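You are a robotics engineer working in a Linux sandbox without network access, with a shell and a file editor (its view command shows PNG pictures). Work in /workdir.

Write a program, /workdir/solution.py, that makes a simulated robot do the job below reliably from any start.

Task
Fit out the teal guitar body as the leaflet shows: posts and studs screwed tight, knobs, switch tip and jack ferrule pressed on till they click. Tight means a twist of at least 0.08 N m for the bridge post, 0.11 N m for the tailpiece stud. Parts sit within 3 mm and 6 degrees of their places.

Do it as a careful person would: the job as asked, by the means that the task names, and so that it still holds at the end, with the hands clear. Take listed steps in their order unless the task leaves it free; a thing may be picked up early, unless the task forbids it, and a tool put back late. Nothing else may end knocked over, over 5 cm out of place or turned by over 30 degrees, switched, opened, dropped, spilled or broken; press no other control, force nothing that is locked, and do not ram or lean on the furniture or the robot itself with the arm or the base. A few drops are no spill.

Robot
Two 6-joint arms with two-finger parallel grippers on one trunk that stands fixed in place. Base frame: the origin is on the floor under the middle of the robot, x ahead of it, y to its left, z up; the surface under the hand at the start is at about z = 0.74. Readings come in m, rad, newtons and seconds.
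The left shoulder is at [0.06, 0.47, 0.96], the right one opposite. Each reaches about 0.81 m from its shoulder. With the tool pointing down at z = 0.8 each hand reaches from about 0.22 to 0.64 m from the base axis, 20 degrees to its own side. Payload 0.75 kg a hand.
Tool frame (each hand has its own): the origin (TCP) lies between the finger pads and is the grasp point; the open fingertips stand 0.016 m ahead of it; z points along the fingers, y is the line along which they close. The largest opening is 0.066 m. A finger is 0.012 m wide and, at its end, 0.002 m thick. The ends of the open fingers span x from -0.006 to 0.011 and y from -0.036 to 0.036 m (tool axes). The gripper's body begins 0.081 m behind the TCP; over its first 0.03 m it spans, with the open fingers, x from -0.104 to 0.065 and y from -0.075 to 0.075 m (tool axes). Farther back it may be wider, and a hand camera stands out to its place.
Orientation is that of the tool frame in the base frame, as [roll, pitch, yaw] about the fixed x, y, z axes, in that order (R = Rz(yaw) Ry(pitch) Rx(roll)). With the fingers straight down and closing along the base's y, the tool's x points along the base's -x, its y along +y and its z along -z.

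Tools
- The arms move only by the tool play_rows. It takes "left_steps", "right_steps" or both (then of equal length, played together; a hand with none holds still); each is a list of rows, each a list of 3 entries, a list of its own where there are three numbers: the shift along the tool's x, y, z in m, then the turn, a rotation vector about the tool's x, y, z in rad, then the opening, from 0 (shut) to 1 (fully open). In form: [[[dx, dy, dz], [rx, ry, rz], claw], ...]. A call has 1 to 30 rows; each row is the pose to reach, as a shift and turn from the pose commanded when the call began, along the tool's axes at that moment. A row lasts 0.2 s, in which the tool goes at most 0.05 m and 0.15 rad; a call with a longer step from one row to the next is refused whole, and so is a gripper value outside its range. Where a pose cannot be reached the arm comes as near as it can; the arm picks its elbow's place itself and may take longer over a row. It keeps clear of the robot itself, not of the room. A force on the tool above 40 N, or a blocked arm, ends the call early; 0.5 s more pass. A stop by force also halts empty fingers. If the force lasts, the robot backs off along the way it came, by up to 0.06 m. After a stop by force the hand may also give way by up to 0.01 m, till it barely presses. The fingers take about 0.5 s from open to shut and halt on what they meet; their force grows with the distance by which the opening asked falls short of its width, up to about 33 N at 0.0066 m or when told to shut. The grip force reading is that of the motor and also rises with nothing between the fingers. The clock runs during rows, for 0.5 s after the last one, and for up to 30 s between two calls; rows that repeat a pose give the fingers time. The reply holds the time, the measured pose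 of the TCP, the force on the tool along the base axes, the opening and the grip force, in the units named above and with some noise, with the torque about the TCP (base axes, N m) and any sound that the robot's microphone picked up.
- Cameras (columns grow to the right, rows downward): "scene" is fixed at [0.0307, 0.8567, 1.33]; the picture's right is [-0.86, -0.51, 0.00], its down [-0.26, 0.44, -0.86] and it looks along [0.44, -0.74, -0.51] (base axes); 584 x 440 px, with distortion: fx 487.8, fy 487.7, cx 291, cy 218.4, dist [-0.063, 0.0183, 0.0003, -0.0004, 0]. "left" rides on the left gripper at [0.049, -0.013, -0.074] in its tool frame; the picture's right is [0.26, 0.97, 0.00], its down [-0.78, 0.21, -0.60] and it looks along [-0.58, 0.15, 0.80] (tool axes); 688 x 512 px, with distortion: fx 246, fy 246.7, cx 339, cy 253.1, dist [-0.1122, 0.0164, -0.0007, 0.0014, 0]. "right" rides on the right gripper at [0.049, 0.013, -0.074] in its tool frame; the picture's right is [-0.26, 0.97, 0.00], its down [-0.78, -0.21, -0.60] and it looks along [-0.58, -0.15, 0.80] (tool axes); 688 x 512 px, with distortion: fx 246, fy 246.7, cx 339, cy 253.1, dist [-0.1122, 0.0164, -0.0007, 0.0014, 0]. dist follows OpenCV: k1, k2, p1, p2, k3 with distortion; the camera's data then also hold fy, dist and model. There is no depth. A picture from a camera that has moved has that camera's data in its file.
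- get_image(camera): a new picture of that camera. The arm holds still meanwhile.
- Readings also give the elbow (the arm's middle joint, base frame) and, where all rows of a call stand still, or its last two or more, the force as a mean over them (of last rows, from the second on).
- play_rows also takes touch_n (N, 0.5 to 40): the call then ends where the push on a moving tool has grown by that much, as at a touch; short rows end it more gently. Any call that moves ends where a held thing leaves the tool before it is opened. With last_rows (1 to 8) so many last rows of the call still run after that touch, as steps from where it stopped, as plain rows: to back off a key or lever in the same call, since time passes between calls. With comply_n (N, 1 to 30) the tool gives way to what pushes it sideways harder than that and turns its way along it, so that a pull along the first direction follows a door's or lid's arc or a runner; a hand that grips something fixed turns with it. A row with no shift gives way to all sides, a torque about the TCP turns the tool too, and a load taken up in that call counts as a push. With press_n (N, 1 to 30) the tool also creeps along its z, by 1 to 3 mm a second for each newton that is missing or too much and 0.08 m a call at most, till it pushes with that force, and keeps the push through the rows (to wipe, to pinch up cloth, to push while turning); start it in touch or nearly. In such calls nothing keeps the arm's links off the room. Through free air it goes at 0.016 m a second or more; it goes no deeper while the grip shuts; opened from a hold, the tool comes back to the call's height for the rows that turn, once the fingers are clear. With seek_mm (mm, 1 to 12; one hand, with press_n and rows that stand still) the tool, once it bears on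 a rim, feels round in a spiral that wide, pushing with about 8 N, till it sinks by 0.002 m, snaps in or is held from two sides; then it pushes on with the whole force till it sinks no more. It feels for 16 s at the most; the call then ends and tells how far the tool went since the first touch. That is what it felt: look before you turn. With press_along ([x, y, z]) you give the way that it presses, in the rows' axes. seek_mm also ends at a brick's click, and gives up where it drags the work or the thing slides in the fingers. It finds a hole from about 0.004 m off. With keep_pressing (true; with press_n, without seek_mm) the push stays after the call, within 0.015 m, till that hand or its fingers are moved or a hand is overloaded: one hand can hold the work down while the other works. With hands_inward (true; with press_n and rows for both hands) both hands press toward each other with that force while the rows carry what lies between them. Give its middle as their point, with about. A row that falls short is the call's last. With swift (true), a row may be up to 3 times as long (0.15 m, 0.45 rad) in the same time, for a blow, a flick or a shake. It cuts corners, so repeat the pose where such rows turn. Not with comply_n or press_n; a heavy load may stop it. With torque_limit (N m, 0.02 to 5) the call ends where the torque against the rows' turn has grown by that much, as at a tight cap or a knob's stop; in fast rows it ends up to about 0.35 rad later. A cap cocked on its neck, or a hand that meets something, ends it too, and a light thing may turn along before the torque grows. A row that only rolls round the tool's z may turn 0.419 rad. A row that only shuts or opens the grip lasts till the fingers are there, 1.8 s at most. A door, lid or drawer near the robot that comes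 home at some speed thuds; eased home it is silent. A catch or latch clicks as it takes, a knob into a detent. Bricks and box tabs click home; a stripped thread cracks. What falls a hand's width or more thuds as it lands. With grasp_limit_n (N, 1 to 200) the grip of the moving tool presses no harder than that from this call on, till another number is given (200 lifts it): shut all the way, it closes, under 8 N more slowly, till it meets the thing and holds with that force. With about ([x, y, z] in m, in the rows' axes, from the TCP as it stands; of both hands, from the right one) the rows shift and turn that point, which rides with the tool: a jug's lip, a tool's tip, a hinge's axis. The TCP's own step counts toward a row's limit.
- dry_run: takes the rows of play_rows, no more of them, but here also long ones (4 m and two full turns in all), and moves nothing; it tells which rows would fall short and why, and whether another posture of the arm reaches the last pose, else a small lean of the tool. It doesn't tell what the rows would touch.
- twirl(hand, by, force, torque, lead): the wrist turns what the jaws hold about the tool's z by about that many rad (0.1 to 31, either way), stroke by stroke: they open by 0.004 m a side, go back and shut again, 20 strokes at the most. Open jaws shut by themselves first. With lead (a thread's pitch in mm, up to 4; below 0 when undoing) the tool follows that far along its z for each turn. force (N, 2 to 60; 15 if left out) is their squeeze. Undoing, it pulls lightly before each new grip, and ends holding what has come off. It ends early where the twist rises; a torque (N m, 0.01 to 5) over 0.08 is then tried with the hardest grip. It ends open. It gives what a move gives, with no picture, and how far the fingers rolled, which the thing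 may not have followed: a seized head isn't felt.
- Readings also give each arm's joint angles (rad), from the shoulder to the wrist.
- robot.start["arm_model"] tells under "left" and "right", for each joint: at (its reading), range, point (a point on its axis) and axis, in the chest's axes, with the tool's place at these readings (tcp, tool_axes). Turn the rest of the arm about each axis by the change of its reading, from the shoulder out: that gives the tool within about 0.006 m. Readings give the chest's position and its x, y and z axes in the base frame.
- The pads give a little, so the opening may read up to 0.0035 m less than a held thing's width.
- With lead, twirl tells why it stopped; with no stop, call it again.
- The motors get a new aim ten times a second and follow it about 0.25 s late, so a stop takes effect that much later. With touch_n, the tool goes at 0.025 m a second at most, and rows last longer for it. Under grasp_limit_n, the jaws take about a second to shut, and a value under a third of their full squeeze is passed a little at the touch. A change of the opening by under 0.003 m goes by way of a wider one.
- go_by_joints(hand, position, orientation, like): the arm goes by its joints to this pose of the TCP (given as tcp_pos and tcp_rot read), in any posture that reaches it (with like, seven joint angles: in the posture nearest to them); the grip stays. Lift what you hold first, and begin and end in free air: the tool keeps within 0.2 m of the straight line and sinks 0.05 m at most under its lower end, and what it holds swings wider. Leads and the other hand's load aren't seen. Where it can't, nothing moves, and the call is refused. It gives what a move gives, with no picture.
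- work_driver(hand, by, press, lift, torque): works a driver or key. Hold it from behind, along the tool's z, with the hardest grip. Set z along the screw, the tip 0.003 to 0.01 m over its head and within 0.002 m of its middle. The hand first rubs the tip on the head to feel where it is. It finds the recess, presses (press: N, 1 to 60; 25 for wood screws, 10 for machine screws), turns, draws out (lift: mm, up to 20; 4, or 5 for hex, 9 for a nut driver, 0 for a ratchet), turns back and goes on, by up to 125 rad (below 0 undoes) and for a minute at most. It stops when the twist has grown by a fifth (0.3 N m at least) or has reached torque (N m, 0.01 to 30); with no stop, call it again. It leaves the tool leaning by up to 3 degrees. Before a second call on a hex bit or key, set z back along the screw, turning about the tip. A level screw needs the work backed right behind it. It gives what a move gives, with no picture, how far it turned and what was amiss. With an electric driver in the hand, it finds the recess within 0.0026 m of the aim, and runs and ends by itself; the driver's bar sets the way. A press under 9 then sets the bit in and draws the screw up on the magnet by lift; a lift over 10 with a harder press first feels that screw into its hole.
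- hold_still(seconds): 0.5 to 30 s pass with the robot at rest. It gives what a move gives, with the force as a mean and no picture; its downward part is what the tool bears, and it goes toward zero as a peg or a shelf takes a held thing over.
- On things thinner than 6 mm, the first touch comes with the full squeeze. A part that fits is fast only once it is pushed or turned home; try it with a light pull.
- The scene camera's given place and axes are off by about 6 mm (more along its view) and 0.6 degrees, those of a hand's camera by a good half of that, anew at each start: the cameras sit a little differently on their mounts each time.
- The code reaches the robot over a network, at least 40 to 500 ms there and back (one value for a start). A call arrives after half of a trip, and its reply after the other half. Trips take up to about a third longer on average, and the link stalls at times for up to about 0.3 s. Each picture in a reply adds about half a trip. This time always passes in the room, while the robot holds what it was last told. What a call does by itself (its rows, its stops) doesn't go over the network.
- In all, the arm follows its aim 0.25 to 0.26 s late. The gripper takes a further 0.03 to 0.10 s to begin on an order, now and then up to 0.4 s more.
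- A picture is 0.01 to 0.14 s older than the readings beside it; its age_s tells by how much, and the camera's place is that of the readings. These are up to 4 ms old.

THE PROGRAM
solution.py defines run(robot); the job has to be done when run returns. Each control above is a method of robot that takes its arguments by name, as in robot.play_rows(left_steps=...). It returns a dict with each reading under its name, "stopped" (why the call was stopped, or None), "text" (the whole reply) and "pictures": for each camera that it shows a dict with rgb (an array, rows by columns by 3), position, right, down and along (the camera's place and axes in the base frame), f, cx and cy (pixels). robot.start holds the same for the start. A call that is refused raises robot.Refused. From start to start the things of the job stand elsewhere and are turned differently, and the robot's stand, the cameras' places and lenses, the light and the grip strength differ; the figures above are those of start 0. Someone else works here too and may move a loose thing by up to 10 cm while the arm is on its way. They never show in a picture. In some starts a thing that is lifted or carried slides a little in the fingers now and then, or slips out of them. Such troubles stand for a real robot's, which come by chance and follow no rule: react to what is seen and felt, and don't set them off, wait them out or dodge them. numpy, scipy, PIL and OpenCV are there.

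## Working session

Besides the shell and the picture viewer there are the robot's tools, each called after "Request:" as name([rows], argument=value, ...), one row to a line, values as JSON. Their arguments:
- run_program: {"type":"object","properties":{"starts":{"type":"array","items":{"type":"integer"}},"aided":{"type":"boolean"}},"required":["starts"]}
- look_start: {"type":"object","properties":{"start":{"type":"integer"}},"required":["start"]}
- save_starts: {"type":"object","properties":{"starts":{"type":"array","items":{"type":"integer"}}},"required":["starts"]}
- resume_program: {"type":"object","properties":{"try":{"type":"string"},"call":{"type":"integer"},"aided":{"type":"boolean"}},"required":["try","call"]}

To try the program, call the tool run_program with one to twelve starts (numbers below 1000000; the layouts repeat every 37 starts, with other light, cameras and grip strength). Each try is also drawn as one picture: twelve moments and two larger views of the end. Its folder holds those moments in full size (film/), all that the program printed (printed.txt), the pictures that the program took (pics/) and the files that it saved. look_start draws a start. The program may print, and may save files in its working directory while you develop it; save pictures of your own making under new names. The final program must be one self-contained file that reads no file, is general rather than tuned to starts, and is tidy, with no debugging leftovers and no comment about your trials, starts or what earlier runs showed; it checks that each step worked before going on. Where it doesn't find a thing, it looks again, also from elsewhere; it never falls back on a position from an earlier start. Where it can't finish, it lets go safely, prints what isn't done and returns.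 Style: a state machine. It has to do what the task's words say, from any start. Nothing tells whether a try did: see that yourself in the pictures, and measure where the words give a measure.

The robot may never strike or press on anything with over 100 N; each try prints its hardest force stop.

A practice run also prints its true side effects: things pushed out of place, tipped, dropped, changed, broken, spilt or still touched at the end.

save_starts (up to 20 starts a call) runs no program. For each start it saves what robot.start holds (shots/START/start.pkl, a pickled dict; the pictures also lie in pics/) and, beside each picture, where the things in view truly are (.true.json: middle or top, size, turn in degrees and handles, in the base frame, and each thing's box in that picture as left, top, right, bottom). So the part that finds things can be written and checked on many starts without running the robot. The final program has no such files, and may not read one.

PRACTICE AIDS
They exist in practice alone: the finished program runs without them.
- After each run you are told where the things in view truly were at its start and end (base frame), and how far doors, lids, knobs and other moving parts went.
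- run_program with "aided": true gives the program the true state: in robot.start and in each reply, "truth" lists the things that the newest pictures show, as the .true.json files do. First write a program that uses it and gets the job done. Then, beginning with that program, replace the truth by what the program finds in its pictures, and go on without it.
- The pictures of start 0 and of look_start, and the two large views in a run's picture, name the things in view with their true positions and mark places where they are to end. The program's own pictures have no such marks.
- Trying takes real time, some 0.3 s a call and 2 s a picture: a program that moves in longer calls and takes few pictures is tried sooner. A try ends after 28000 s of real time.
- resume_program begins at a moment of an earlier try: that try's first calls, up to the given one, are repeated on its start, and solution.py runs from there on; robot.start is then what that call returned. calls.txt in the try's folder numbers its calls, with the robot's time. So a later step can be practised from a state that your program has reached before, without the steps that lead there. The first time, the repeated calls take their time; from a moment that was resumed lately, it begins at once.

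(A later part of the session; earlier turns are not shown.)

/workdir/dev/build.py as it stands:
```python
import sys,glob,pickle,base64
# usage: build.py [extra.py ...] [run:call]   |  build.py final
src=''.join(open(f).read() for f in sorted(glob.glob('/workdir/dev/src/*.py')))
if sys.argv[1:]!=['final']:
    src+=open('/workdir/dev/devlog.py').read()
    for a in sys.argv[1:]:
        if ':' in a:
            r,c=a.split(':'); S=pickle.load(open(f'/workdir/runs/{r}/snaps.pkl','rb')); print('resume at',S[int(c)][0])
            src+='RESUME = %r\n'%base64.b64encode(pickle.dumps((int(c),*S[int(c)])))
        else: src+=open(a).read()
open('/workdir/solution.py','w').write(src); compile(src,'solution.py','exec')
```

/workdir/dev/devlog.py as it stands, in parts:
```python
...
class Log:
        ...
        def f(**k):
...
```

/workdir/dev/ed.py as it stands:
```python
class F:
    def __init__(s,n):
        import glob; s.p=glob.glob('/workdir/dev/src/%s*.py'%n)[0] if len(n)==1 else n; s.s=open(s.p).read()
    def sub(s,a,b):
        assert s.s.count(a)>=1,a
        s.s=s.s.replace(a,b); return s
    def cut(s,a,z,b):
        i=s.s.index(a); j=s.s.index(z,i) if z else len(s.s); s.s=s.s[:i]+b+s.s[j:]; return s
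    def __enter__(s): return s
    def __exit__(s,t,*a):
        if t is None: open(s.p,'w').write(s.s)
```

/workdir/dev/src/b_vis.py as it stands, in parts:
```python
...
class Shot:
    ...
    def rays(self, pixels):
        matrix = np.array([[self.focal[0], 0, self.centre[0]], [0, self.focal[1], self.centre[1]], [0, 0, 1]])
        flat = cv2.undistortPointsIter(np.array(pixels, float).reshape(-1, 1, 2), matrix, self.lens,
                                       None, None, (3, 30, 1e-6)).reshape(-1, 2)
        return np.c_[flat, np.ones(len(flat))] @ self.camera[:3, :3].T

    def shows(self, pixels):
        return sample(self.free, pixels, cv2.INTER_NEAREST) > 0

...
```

```bash
cd /workdir/dev && cat src/b_vis.py src/c_body.py
```

```text
# ---------------------------------------------------------------- pictures and edges

# A picture's channels are brightness, red against green, and yellow against blue. An edge may name
# the change of colour that is met on crossing it to its left (into a counter-clockwise loop).
CHANNELS = np.array([[1 / 3, 1 / 3, 1 / 3], [1, -1, 0], [0.5, 0.5, -1]], np.float32)
ANY, DARKER, BRIGHTER = np.zeros(3), np.array([-1.0, 0, 0]), np.array([1.0, 0, 0])
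TEALER = np.array([-0.3, -0.8, -0.52])


class Shot:
    """A picture with its lens, the place of its camera and the pixels that the fingers leave free."""

    def __init__(self, picture):
        self.rgb = np.ascontiguousarray(picture["rgb"], np.uint8)
        self.image = self.rgb.astype(np.float32) @ CHANNELS.T
        self.focal = np.array([picture["f"], picture.get("fy", picture["f"])], float)
        self.centre = np.array([picture["cx"], picture["cy"]], float)
        self.lens = np.array(picture.get("dist", np.zeros(5)), float)
        self.free = np.pad(np.ones(np.subtract(self.rgb.shape[:2], 6), np.uint8), 3)
        self.camera = np.eye(4)

    def without(self, clouds, border=3):
        """A copy in which the pixels behind some convex clouds of points count as hidden."""
        shot = copy(self)
        shot.free = self.free.copy()
        for points in clouds:
            hull = cv2.convexHull(np.clip(self.project(points), -3000, 3000).round().astype(np.int32))
            cv2.fillConvexPoly(shot.free, hull, 0)
            cv2.polylines(shot.free, [hull], True, 0, 2 * border)
        return shot

    def pixels(self, local):
        """Projects points that are given in the camera's frame."""
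        depth = np.maximum(local[..., 2], MM)
        x, y = local[..., 0] / depth, local[..., 1] / depth
        r = np.minimum(x * x + y * y, 6)
        k1, k2, p1, p2, k3 = self.lens
        gain = 1 + r * (k1 + r * (k2 + r * k3))
        u, v = np.clip(x, -3, 3), np.clip(y, -3, 3)
        return np.stack([x * gain + 2 * p1 * u * v + p2 * (r + 2 * u * u),
                         y * gain + p1 * (r + 2 * v * v) + 2 * p2 * u * v], -1) * self.focal + self.centre

    def project(self, points):
        return self.pixels((points - self.camera[:3, 3]) @ self.camera[:3, :3])

    def rays(self, pixels):
        matrix = np.array([[self.focal[0], 0, self.centre[0]], [0, self.focal[1], self.centre[1]], [0, 0, 1]])
        flat = cv2.undistortPointsIter(np.array(pixels, float).reshape(-1, 1, 2), matrix, self.lens,
                                       None, None, (3, 30, 1e-6)).reshape(-1, 2)
        return np.c_[flat, np.ones(len(flat))] @ self.camera[:3, :3].T

    def shows(self, pixels):
        return sample(self.free, pixels, cv2.INTER_NEAREST) > 0

    def contour(self, points, tangents):
        """Pixels of edge points, their unit normals, and the length in pixels that each stands for."""
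        pixels = self.project(points)
        along = (self.project(points + 0.1 * tangents) - pixels) * 10
        length = norm(along, axis=-1) + 1e-9
        return pixels, np.stack([along[..., 1], -along[..., 0]], -1) / length[..., None], length

    def find_edges(self, pixels, normals, changes, reach):
        """For each pixel the offset along its normal to the likeliest edge, and that edge's strength."""
        offsets = np.arange(-reach - 2, reach + 2.01, 0.5)
        across = pixels[:, None] + normals[:, None] * offsets[:, None]
        along = np.c_[-normals[:, 1], normals[:, 0]][:, None]
        profile = sum(sample(self.image, across + k * along, cv2.INTER_CUBIC) for k in (-1, 0, 1)) / 3
        slope = 2 * gaussian_filter1d(profile, 1.2, axis=1, order=1)
        signed = np.maximum((slope * changes[:, None]).sum(2), 0)
        strength = np.where(changes.any(1)[:, None], signed, norm(slope, axis=2))
        before, here, after = strength[:, :-2], strength[:, 1:-1], strength[:, 2:]
        offsets = offsets[1:-1]
        nearness = np.exp(-0.8 * (offsets / reach) ** 2) * (abs(offsets) <= reach)
        score = np.sqrt(here) * (here >= before) * (here > after) * nearness
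        best = np.arange(len(pixels)), score.argmax(1)
        a, b, c = before[best], here[best], after[best]
        fraction = np.clip(0.5 * (a - c) / (a - 2 * b + c - 1e-6), -0.5, 0.5)
        return offsets[best[1]] + 0.5 * fraction, b * (score[best] > 0)


def sample(image, pixels, method=cv2.INTER_LINEAR):
    """The image's values at an array of pixel positions."""
    flat = np.clip(pixels.reshape(-1, 2), -9, 2000).astype(np.float32)
    padded = np.pad(flat, ((0, 256 - len(flat) % 256), (0, 0))).reshape(-1, 256, 2)
    values = cv2.remap(image, padded, None, method, borderMode=cv2.BORDER_REPLICATE)
    return values.reshape(-1, *image.shape[2:])[:len(flat)].reshape(*pixels.shape[:-1], *image.shape[2:])


class Shape:
    """A rigid thing as edges and upright solids.

    A row of the edge table holds a point, its tangent (as long as the spacing), a colour change and a weight.
    """

    RAY_STEPS = np.array([0.8, 1.6, 2.6, 4, 5.5, 7, 9, 11, 13.5, 16, 19, 23, 28, 34, 42]) * MM

    def __init__(self, spacing=1.5):
        self.spacing, self.lowest = spacing, -np.inf
        self.table = np.zeros((0, 10))
        self.cones, self.boxes = [], []
        self.corners = np.zeros((0, 3))

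    @staticmethod
    def rows(points, tangents, weight, change=ANY):
        count = len(points)
        return np.c_[points * MM, np.broadcast_to(tangents * MM, (count, 3)),
                     np.tile(change, (count, 1)), np.full(count, float(weight))][:count * (weight > 0)]

    def line_rows(self, start, end, weight, change=ANY):
        start, end = np.array(start, float), np.array(end, float)
        count = max(2, round(norm(end - start) / self.spacing))
        shares = (np.arange(count)[:, None] + 0.8) / (count + 0.6)
        return self.rows(start + shares * (end - start), (end - start) / count, weight, change)

    def line(self, start, end, weight=1.0, change=ANY):
        self.table = np.r_[self.table, self.line_rows(start, end, weight, change)]
        return self

    def loop(self, corners, z, weight=1.0, change=ANY):
        for start, end in zip(corners, np.roll(corners, -1, 0)):
            self.line((*start, z), (*end, z), weight, change)
        return self

    def circle(self, radius, z, at=(0, 0), weight=1.0, change=ANY):
        count = max(12, round(2 * np.pi * radius / min(self.spacing, 2)))
        angles = np.arange(count) * 2 * np.pi / count
        ring = radius * np.c_[np.cos(angles), np.sin(angles), 0 * angles]
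        tangents = np.cross(UP, ring) * 2 * np.pi / count
        self.table = np.r_[self.table, self.rows(ring + (*at, z), tangents, weight, change)]
        self.corners = np.r_[self.corners, (ring + (*at, z)) * MM]
        return self

    def cone(self, radii, heights, at=(0, 0), weights=(1, 1, 1)):
        """The weights are those of the lower rim, the sides and the upper rim."""
        radii = np.broadcast_to(radii, 2)
        self.cones.append((*at, *radii, *heights, weights[1]))
        return self.circle(radii[0], heights[0], at, weights[0]).circle(radii[1], heights[1], at, weights[2])

    def box(self, size, heights, at=(0, 0), weights=(1, 1, 1)):
        corners = rectangle(size, at)
        self.boxes.append((*at, size[0] / 2, size[1] / 2, *heights))
        for corner in corners:
            self.line((*corner, heights[0]), (*corner, heights[1]), weights[1])
            self.corners = np.r_[self.corners, np.array([(*corner, z) for z in heights]) * MM]
        return self.loop(corners, heights[0], weights[0]).loop(corners, heights[1], weights[2])

    def above(self, z):
        """A copy without the edges below a height."""
        shape = copy(self)
        shape.lowest = z * MM
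        return shape

    def evened(self):
        """A copy in which the lower edges count as much as the upper ones, for a part that lies anyhow."""
        shape = copy(self)
        shape.table = np.c_[self.table[:, :9], np.where(self.table[:, 9] > 0.15, np.ceil(self.table[:, 9]), 0.2)]
        shape.cones = [(*cone[:6], np.ceil(cone[6])) for cone in self.cones]
        return shape

    def solids(self, pose):
        """The corners of each convex piece."""
        ring = np.array([(np.cos(angle), np.sin(angle), 0) for angle in np.arange(12) * np.pi / 6])
        for cx, cy, r0, r1, z0, z1, _ in self.cones:
            yield apply(pose, np.r_[r0 * ring + (cx, cy, z0), r1 * ring + (cx, cy, z1)] * MM)
        for cx, cy, hx, hy, z0, z1 in self.boxes:
            yield apply(pose, np.array(list(product((cx - hx, cx + hx), (cy - hy, cy + hy), (z0, z1)))) * MM)

    def holds(self, points, margin=-0.15):
        """Whether points lie in the solid, grown by a margin in mm."""
        x, y, z = np.moveaxis(points / MM, -1, 0)
        inside = np.zeros(x.shape, bool)
        for cx, cy, r0, r1, z0, z1, _ in self.cones:
            radius = r0 + (r1 - r0) * (z - z0) / (z1 - z0) + margin
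            inside |= (z > z0 - margin) & (z < z1 + margin) & (np.hypot(x - cx, y - cy) < radius)
        for cx, cy, hx, hy, z0, z1 in self.boxes:
            inside |= ((z > z0 - margin) & (z < z1 + margin)
                       & (abs(x - cx) < hx + margin) & (abs(y - cy) < hy + margin))
        return inside

    def hides(self, points, eye, margin=-0.15):
        towards = (eye - points) / norm(eye - points, axis=1, keepdims=True)
        return self.holds(points[:, None] + towards[:, None] * self.RAY_STEPS[:, None], margin).any(1)

    def outlines(self, eye):
        """The sides of the cones as they appear from the eye."""
        rows = []
        for cx, cy, r0, r1, z0, z1, weight in self.cones:
            ex, ey, ez = eye / MM - (cx, cy, z0)
            cosine = (r0 + (r1 - r0) * ez / (z1 - z0)) / (np.hypot(ex, ey) + 1e-6)
            for side in (-1, 1) if abs(cosine) < 1 and weight else ():
                angle = np.arctan2(ey, ex) + side * np.arccos(cosine)
                c, s = np.cos(angle), np.sin(angle)
                rows.append(self.line_rows((cx + r0 * c, cy + r0 * s, z0), (cx + r1 * c, cy + r1 * s, z1), weight))
        return rows

    def edges(self, eye):
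        table = np.concatenate([self.table] + self.outlines(eye))
        return table[~self.hides(table[:, :3], eye) & (table[:, 2] > self.lowest)]


def rectangle(size, at=(0, 0)):
    return np.array([[1, 1], [-1, 1], [-1, -1], [1, -1]]) * np.divide(size, 2) + at


@dataclass
class Fit:
    pose: np.ndarray
    support: float = 0.0        # the share of the model's visible edges that the picture confirms
    length: float = 0.0         # the length of those visible edges in pixels
    information: np.ndarray = field(default_factory=lambda: np.zeros((6, 6)))

    @property
    def evidence(self):
        """How far the support stands out from chance."""
        return (self.support - 0.25) * np.sqrt(self.length)


def visible_edges(shot, shape, pose):
    """Points, pixels, normals, colour changes and weights of the edges that the shot should show."""
    table = shape.edges(apply(inverse(pose), shot.camera[:3, 3]))
    points = apply(pose, table[:, :3])
    pixels, normals, length = shot.contour(points, table[:, 3:6] @ pose[:3, :3].T)
    keep = shot.shows(pixels)
    cells = np.unique(pixels // 3 @ (1, 4096), return_inverse=True)[1]
    crowding = np.maximum(1, np.bincount(cells, np.minimum(length, 2))[cells] / 4.5)
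    weights = table[:, 9] * np.minimum(length, 6) / crowding / 4
    return points[keep], pixels[keep], normals[keep], table[keep, 6:9], weights[keep]


def fit_shape(shots, shape, pose, prior, reaches=(5, 3, 2, 1.5), pivot=None):
    """Moves the shape onto the edges in the shots. The prior is the information about its first pose."""
    pivot = pose[:3, 3] if pivot is None else pivot
    twist, result = np.zeros(6), Fit(pose)
    for reach in reaches:
        now, rows = twisted(pose, twist, pivot), []
        for shot in shots:
            points, pixels, normals, changes, weights = visible_edges(shot, shape, now)
            if weights.sum() > 0.5:
                offsets, strength = shot.find_edges(pixels, normals, changes, reach)
                moved = shot.project(points[:, None] + np.eye(3) * 1e-5) - pixels[:, None]
                slope = (moved * normals[:, None]).sum(2) / 1e-5
                rows.append(np.c_[slope, np.cross(points - pivot - twist[:3], slope), offsets, weights, strength])
        if not rows:
            return Fit(pose)
        rows = np.concatenate(rows)
        slopes, offsets, weights = rows[:, :6], rows[:, 6], rows[:, 7]
        clear = rows[:, 8] ** 3 / (rows[:, 8] ** 3 + 5 ** 3)
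        step, spread = np.zeros(6), 0.3 * reach
        for width in (4 * spread, 2 * spread, spread, spread):
            trust = weights * clear / (1 + ((offsets - slopes @ step) / width) ** 2) ** 1.5
            information = (slopes.T * trust) @ slopes / spread ** 2
            step = np.linalg.solve(information + prior, (slopes.T * trust) @ offsets / spread ** 2 - prior @ twist)
        twist = twist + step
        confirmed = clear * np.exp(-((offsets - slopes @ step) / 0.9) ** 2)
        result = Fit(twisted(pose, twist, pivot), confirmed @ weights / weights.sum(), 4 * weights.sum(), information)
    return result


def search_shape(shots, shape, pose, prior, enough, tries=12, pivot=None):
    """Fits from the given pose and, until the support is enough, from others that the prior allows."""
    best, dice = Fit(pose), np.random.default_rng(0)
    scatter = dice.multivariate_normal(np.zeros(6), np.linalg.inv(prior), tries)
    for twist in np.r_[np.zeros((1, 6)), scatter]:
        fit = fit_shape(shots, shape, twisted(pose, twist, pivot), prior, (6, 4, 2.5, 1.5, 1.5), pivot)
        if fit.support > best.support + 0.02:
            best = fit
        if best.support > enough:
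            break
    return best


def looseness(shifts_mm, turns_deg, axes=np.eye(3)):
    """The information matrix of a pose that is uncertain by so much along and about the axes."""
    both = np.kron(np.eye(2), axes)
    spread = np.r_[np.broadcast_to(shifts_mm, 3) * MM, np.radians(np.broadcast_to(turns_deg, 3))]
    return both @ np.diag(1 / np.maximum(spread, 1e-6) ** 2) @ both.T


# ---------------------------------------------------------------- the fingers

FINGERTIP, FINGER_OFFSET, FULL_GAP = 16 * MM, 3.6 * MM, 66 * MM
# Convex pieces of the finger on the +y side, in mm from its pad's tip line.
FINGER_PIECES = [np.array(piece, float) for piece in (
    [(4.9, -0.2, 16), (-4.9, -0.2, 16), (4.9, 1.9, 16), (-4.9, 1.9, 16), (-29.5, 6.7, -52), (-28, 7, -57),
     (18.5, 4.3, -38), (15.6, 26, -38), (-20, 26, -52)],
    [(x, y, z) for y in (4.5, 25.5) for x, z in ((18.5, -37.5), (22.8, -41), (24.3, -46), (23, -52), (18, -57))],
    [(x, y, z) for x in (-17, 18.5) for y in (6.5, 26) for z in (-55, -72)])]


def finger_shape(gap):
    shape, pad = Shape(spacing=2.5), np.array([FINGER_OFFSET, gap / 2, 0]) / MM
    for start, end in (((4.87, -0.17, 16), (-4.87, -0.17, 16)), ((-4.87, -0.17, 16), (-23.2, 4.96, -34.4)),
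                       ((11.6, 17.1, -18.2), (4.87, 1.9, 16))):
        shape.line(pad + start, pad + end, change=DARKER)
        shape.line((pad + end) * (1, -1, 1), (pad + start) * (1, -1, 1), change=DARKER)
    return shape


def without_hand(shot, tool, gap):
    shares = np.linspace(0, 1, 9)[:, None, None, None]
    pieces = [apply(tool, (piece * MM + (FINGER_OFFSET, gap / 2, 0)) * (1, side, 1))
              for side in (1, -1) for piece in FINGER_PIECES]
    shot = shot.without([(shares * piece[:, None] + (1 - shares) * piece).reshape(-1, 3) for piece in pieces], 2)
    shot.free[int(0.88 * len(shot.free)):] = 0
    return shot


# ---------------------------------------------------------------- the guitar body

# The body's frame: the origin lies on its face between the bridge posts, x points to the neck.
TABLE = 0.74
FACE = TABLE + 45 * MM
POST_HOLES = [(0, 37), (0, -37)]
STUD_HOLES = [(-48, 41), (-48, -41)]
JACK_HOLE = (-134, -50)
VOLUME_POTS = [(-7, -90), (-37, -130)]
TONE_POTS = [(-80, -85), (-98, -125)]
GUARD_PINS = [(50, -70), (160, -75)]
SWITCH = (188, 84)
CAVITIES = [(53, 0), (138, 0)]
POCKETS = [rectangle((39.4, 71.3), at) for at in CAVITIES] + [rectangle((66, 54), (209, 0))]
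POCKET_DEPTH = 15
BODY_OUTLINE = np.array([
    (245.7, 39.6), (235.7, 41.9), (224.7, 45.7), (223.4, 54.6), (231.0, 64.2), (249.8, 75.3), (269.2, 83.6),
    (272.7, 96.0), (266.5, 107.4), (249.3, 117.1), (224.9, 123.1), (199.9, 123.9), (169.8, 117.6), (139.0, 106.5),
    (119.7, 98.4), (103.0, 96.2), (85.6, 98.8), (61.0, 110.8), (30.2, 128.4), (-0.1, 142.8), (-40.0, 152.1),
    (-80.0, 146.0), (-111.2, 128.3), (-136.0, 97.6), (-153.1, 58.4), (-162.3, 15.2), (-165.0, -25.1),
    (-161.4, -65.7), (-148.8, -104.3), (-126.8, -134.9), (-95.6, -153.5), (-50.1, -162.5), (-9.5, -156.7),
    (26.2, -141.0), (57.1, -120.2), (76.1, -109.5), (97.0, -104.6), (119.6, -107.7), (149.7, -115.0),
    (185.0, -123.1), (214.9, -123.2), (238.7, -117.1), (251.7, -107.1), (254.3, -90.0), (232.8, -77.7),
    (212.2, -65.8), (204.2, -52.6), (207.4, -43.9), (225.0, -40.8), (244.9, -39.0)])


class BodyShape(Shape):
    ROUNDING = 3.9

    def __init__(self):
        super().__init__(spacing=3)
        way = np.r_[0, np.cumsum(norm(np.diff(BODY_OUTLINE, axis=0), axis=1))]
        curve, steps = CubicSpline(way, BODY_OUTLINE), np.arange(0, way[-1], 5.0)
        self.rim, self.rim_tangents = np.c_[curve(steps), 0 * steps], np.c_[5 * curve(steps, 1), 0 * steps]
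        for at in POST_HOLES + STUD_HOLES:
            self.circle(6.7, 0.2, at).circle(4, 0.2, at, change=DARKER)
        self.circle(8.75, 0.2, JACK_HOLE).circle(6, 0.2, JACK_HOLE, change=DARKER)
        self.loop(POCKETS[0], 0).loop(POCKETS[1], 0)
        for start, end in zip(POCKETS[2], POCKETS[2][1:]):
            self.line((*start, 0), (*end, 0))
        angles = np.radians(np.arange(30, 360, 60))
        for at in VOLUME_POTS + TONE_POTS:
            self.loop(6.2 * np.c_[np.cos(angles), np.sin(angles)] + at, 2.35, 0.7)
            self.cone(2.85, (2.35, 11), at, (0.5, 1, 0.5))
        for at in GUARD_PINS:
            self.cone(2.4, (0, 5.9), at, (0.5, 1, 0.5))
        squares = (POCKETS + [rectangle((14, 14), at) for at in POST_HOLES + STUD_HOLES + [JACK_HOLE]]
                   + [rectangle((6, 6), at) for at in self.rim[:, :2]])
        self.hollows = [np.c_[square, np.zeros(4)] * MM for square in squares]
        self.walls = [np.array([(*corner, z) for corner in side for z in (0, -POCKET_DEPTH)]) * MM
                      for pocket in POCKETS for side in zip(pocket, np.roll(pocket, 1, 0))]
        self.cone(5.8, (0, 3.9), SWITCH, (0.3, 0, 1)).cone(2, (3.9, 14.5), SWITCH, (0, 1, 0))

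    def outlines(self, eye):
        """Adds the far part of the rounded rim, where it stands against the table."""
        outward = np.cross(self.rim_tangents, UP) / norm(self.rim_tangents, axis=1, keepdims=True)
        sight = eye / MM - self.rim
        view = np.c_[(sight * outward).sum(1), sight[:, 2] + self.ROUNDING]
        view /= norm(view, axis=1, keepdims=True)
        points = self.rim + self.ROUNDING * (outward * (view[:, 1:] - 1) - UP * (view[:, :1] + 1))
        far = view[:, 0] < -0.02
        return super().outlines(eye) + [self.rows(points[far], self.rim_tangents[far], 0.3, TEALER)]


def depth_in_body(points):
    """How far points of the body's frame lie inside its outline, in mm."""
    outline = BODY_OUTLINE.astype(np.float32)
    return np.array([cv2.pointPolygonTest(outline, (x / MM, y / MM), True) for x, y, _ in points])


def cover(maps, points, signs, pose):
    """The level pose, searched widely around the given one, at which the maps best match the points' signs."""
    for step, count in ((16 * MM, 14), (6 * MM, 3), (2 * MM, 3)):
        steps = np.arange(-count, count + 1) * step
        shifts = np.array([(x, y, 0) for x in steps for y in steps])[:, None]
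        turned = [pose @ spun(3 * turn) for turn in steps if abs(turn) < 0.1]
        scores = np.array([sum(sample(values, shot.project(apply(each, points) + shifts)) @ signs
                               for shot, values in maps) for each in turned])
        turn, shift = np.unravel_index(scores.argmax(), scores.shape)
        pose = shifted(turned[turn], shifts[shift, 0])
    return pose


def cover_teal(shot, pose):
    grid = np.array([(x, y, 0) for x in range(-210, 330, 12) for y in range(-210, 210, 12)]) * MM
    depth = depth_in_body(grid)
    keep = (depth > -40) & ~((abs(grid[:, 1]) < 50 * MM) & (grid[:, 0] > 28 * MM))
    teal = np.where((shot.image[..., 1] < -8) & (shot.image[..., 2] < 0), 1, -1).astype(np.float32) * shot.free
    return cover([(shot, teal)], grid[keep], np.sign(depth[keep]), pose)


def on_leaflet(across, up):
    """A point of the leaning leaflet, from the middle of its lower edge."""
    return np.array([0.5 * up, across, 2 + 0.866 * up]) * MM


def find_leaflet(shots, body):
    """Lays the white margin of the leaflet onto the shots."""
    pairs = [((y, 9), (y, 0), (-12 * MM, 0, 0)) for y in range(-200, 201, 16)]
    pairs += [((side * 203, up), (side * 226, up), 0) for side in (1, -1) for up in range(10, 290, 14)]
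    points = np.array([(on_leaflet(*inner), on_leaflet(*outer) + off) for inner, outer, off in pairs]).reshape(-1, 3)
    whiteness = [shot.image[..., 0] - 3 * norm(shot.image[..., 1:], axis=2) for shot in shots]
    maps = [(shot, np.clip(white - 100, -60, 60) * shot.free) for shot, white in zip(shots, whiteness)]
    return cover(maps, points, np.tile([1, -1], len(pairs)), frame((body[0, 3] + 0.25, body[1, 3], TABLE)))


def search_body(shot, guess, pivot):
    """Fits the body to a shot whose camera is known only roughly."""
    start, best, dice = cover_teal(shot, guess), Fit(guess), np.random.default_rng(0)
    for attempt in range(16):
        scatter = dice.normal(size=6) * (4 * MM, 4 * MM, 10 * MM, 0.04, 0.04, 0.02) * min(attempt, 1)
        rough = fit_shape([shot], BODY, twisted(start, scatter), looseness(20, 6), (16, 16, 12, 9, 6, 6, 4, 3))
        fit = fit_shape([shot], BODY, rough.pose, looseness(20, 6), (3, 2, 1.5), pivot)
        best = max(best, fit, key=lambda each: each.support)
        if best.support > 0.78:
            break
    return best


BODY = BodyShape()


# ---------------------------------------------------------------- calibration

class Calibration:
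    """A Kalman filter over the body's place and the errors of both arms.

    An arm's errors are its joints' offsets, the twist of its base, the twist of its hand,
    the stretch of its two long links and the give of its forearm.
    """

    ARM = np.array([25, 6, 7, 50, 45, 45, 1.5, 1.5, 0.5, 4, 4, 1, 0.3, 0.3, 0.9, 2, 2, 2, 2.5, 2.5, 40]) * 1e-3
    BODY = np.array([0.1, 0.1, 0.0002, 0.3])
    UNMODELLED = np.diag(np.repeat([0.25 * MM, 0.001], 3) ** 2)
    PLACES = {"left": slice(4, 25), "right": slice(25, 46)}

    def __init__(self, body):
        self.state = np.r_[body[:3, 3], yaw_of(body), np.zeros(42)]
        self.spread = np.diag(np.r_[self.BODY, self.ARM, self.ARM] ** 2)

    def body(self, state=None):
        state = self.state if state is None else state
        return frame(state[:3], rot_z(state[3]))

    def true_pose(self, arm, read, state=None):
        errors = (self.state if state is None else state)[self.PLACES[arm.name]]
        q = arm.linkage.joints(read)
        tool, points, axes = arm.linkage.chain(q)
        offsets = errors[:6] + np.eye(6)[3] * errors[20] * np.cross(tool[:3, 3] - points[3], axes[3])[2]
        pose = twisted(arm.linkage.tool(q + offsets) @ inverse(tool) @ read, errors[6:12], points[0])
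        pose = shifted(pose, errors[18:20] @ np.diff(points[1:4], axis=0))
        return pose @ frame(errors[12:15], rot(errors[15:18]))

    def read_pose(self, arm, true):
        read = true
        for _ in range(5):
            read = read @ inverse(self.true_pose(arm, read)) @ true
        return read

    def misfit(self, arm, read, seen, state):
        """The twist from the modelled tool to the tool that sees the body so, and its slopes."""
        def twist(values):
            return twist_between(self.true_pose(arm, read, values), self.body(values) @ inverse(seen))
        here = twist(state)
        return here, np.array([twist(state + step) - here for step in np.eye(len(state)) * 1e-6]).T / 1e-6

    def doubt(self, arm, read):
        """The covariance of the body's pose against the tool, about the tool's origin."""
        seen = inverse(self.true_pose(arm, read)) @ self.body()
        slopes = self.misfit(arm, read, seen, self.state)[1]
        return slopes @ self.spread @ slopes.T + self.UNMODELLED

    def learn(self, arm, read, seen, information):
        """Takes in the body's pose as it was seen in the tool's frame."""
        noise, state = 3 * np.linalg.inv(information + looseness(100, 30)) + self.UNMODELLED, self.state
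        for _ in range(3):
            misfit, slopes = self.misfit(arm, read, seen, state)
            gain = self.spread @ slopes.T @ np.linalg.inv(slopes @ self.spread @ slopes.T + noise)
            state = self.state - gain @ (misfit + slopes @ (self.state - state))
        kept = np.eye(len(state)) - gain @ slopes
        self.state, self.spread = state, kept @ self.spread @ kept.T + gain @ noise @ gain.T
        self.spread[self.PLACES[arm.name], self.PLACES[arm.name]] += np.diag((0.004 * self.ARM) ** 2)

    def loosen_body(self, distance):
        self.spread[:4, :4] += np.diag(np.array([1, 1, 0, 5]) * distance) ** 2
```

```bash
cd /workdir/dev && python3 - <<'E'
from ed import *
with F('b') as f:
    f.cut('    def rays(self, pixels):','    def shows(self, pixels):','')
E
sed -n 40,52p src/b_vis.py; grep -n "rays\|on_level" *.py | head -5; python3 build.py; cp -r src old/src_025
```

```text
        return np.stack([x * gain + 2 * p1 * u * v + p2 * (r + 2 * u * u),
                         y * gain + p1 * (r + 2 * v * v) + 2 * p2 * u * v], -1) * self.focal + self.centre

    def project(self, points):
        return self.pixels((points - self.camera[:3, 3]) @ self.camera[:3, :3])

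    def shows(self, pixels):
        return sample(self.free, pixels, cv2.INTER_NEAREST) > 0

    def contour(self, points, tangents):
        """Pixels of edge points, their unit normals, and the length in pixels that each stands for."""
        pixels = self.project(points)
        along = (self.project(points + 0.1 * tangents) - pixels) * 10
```

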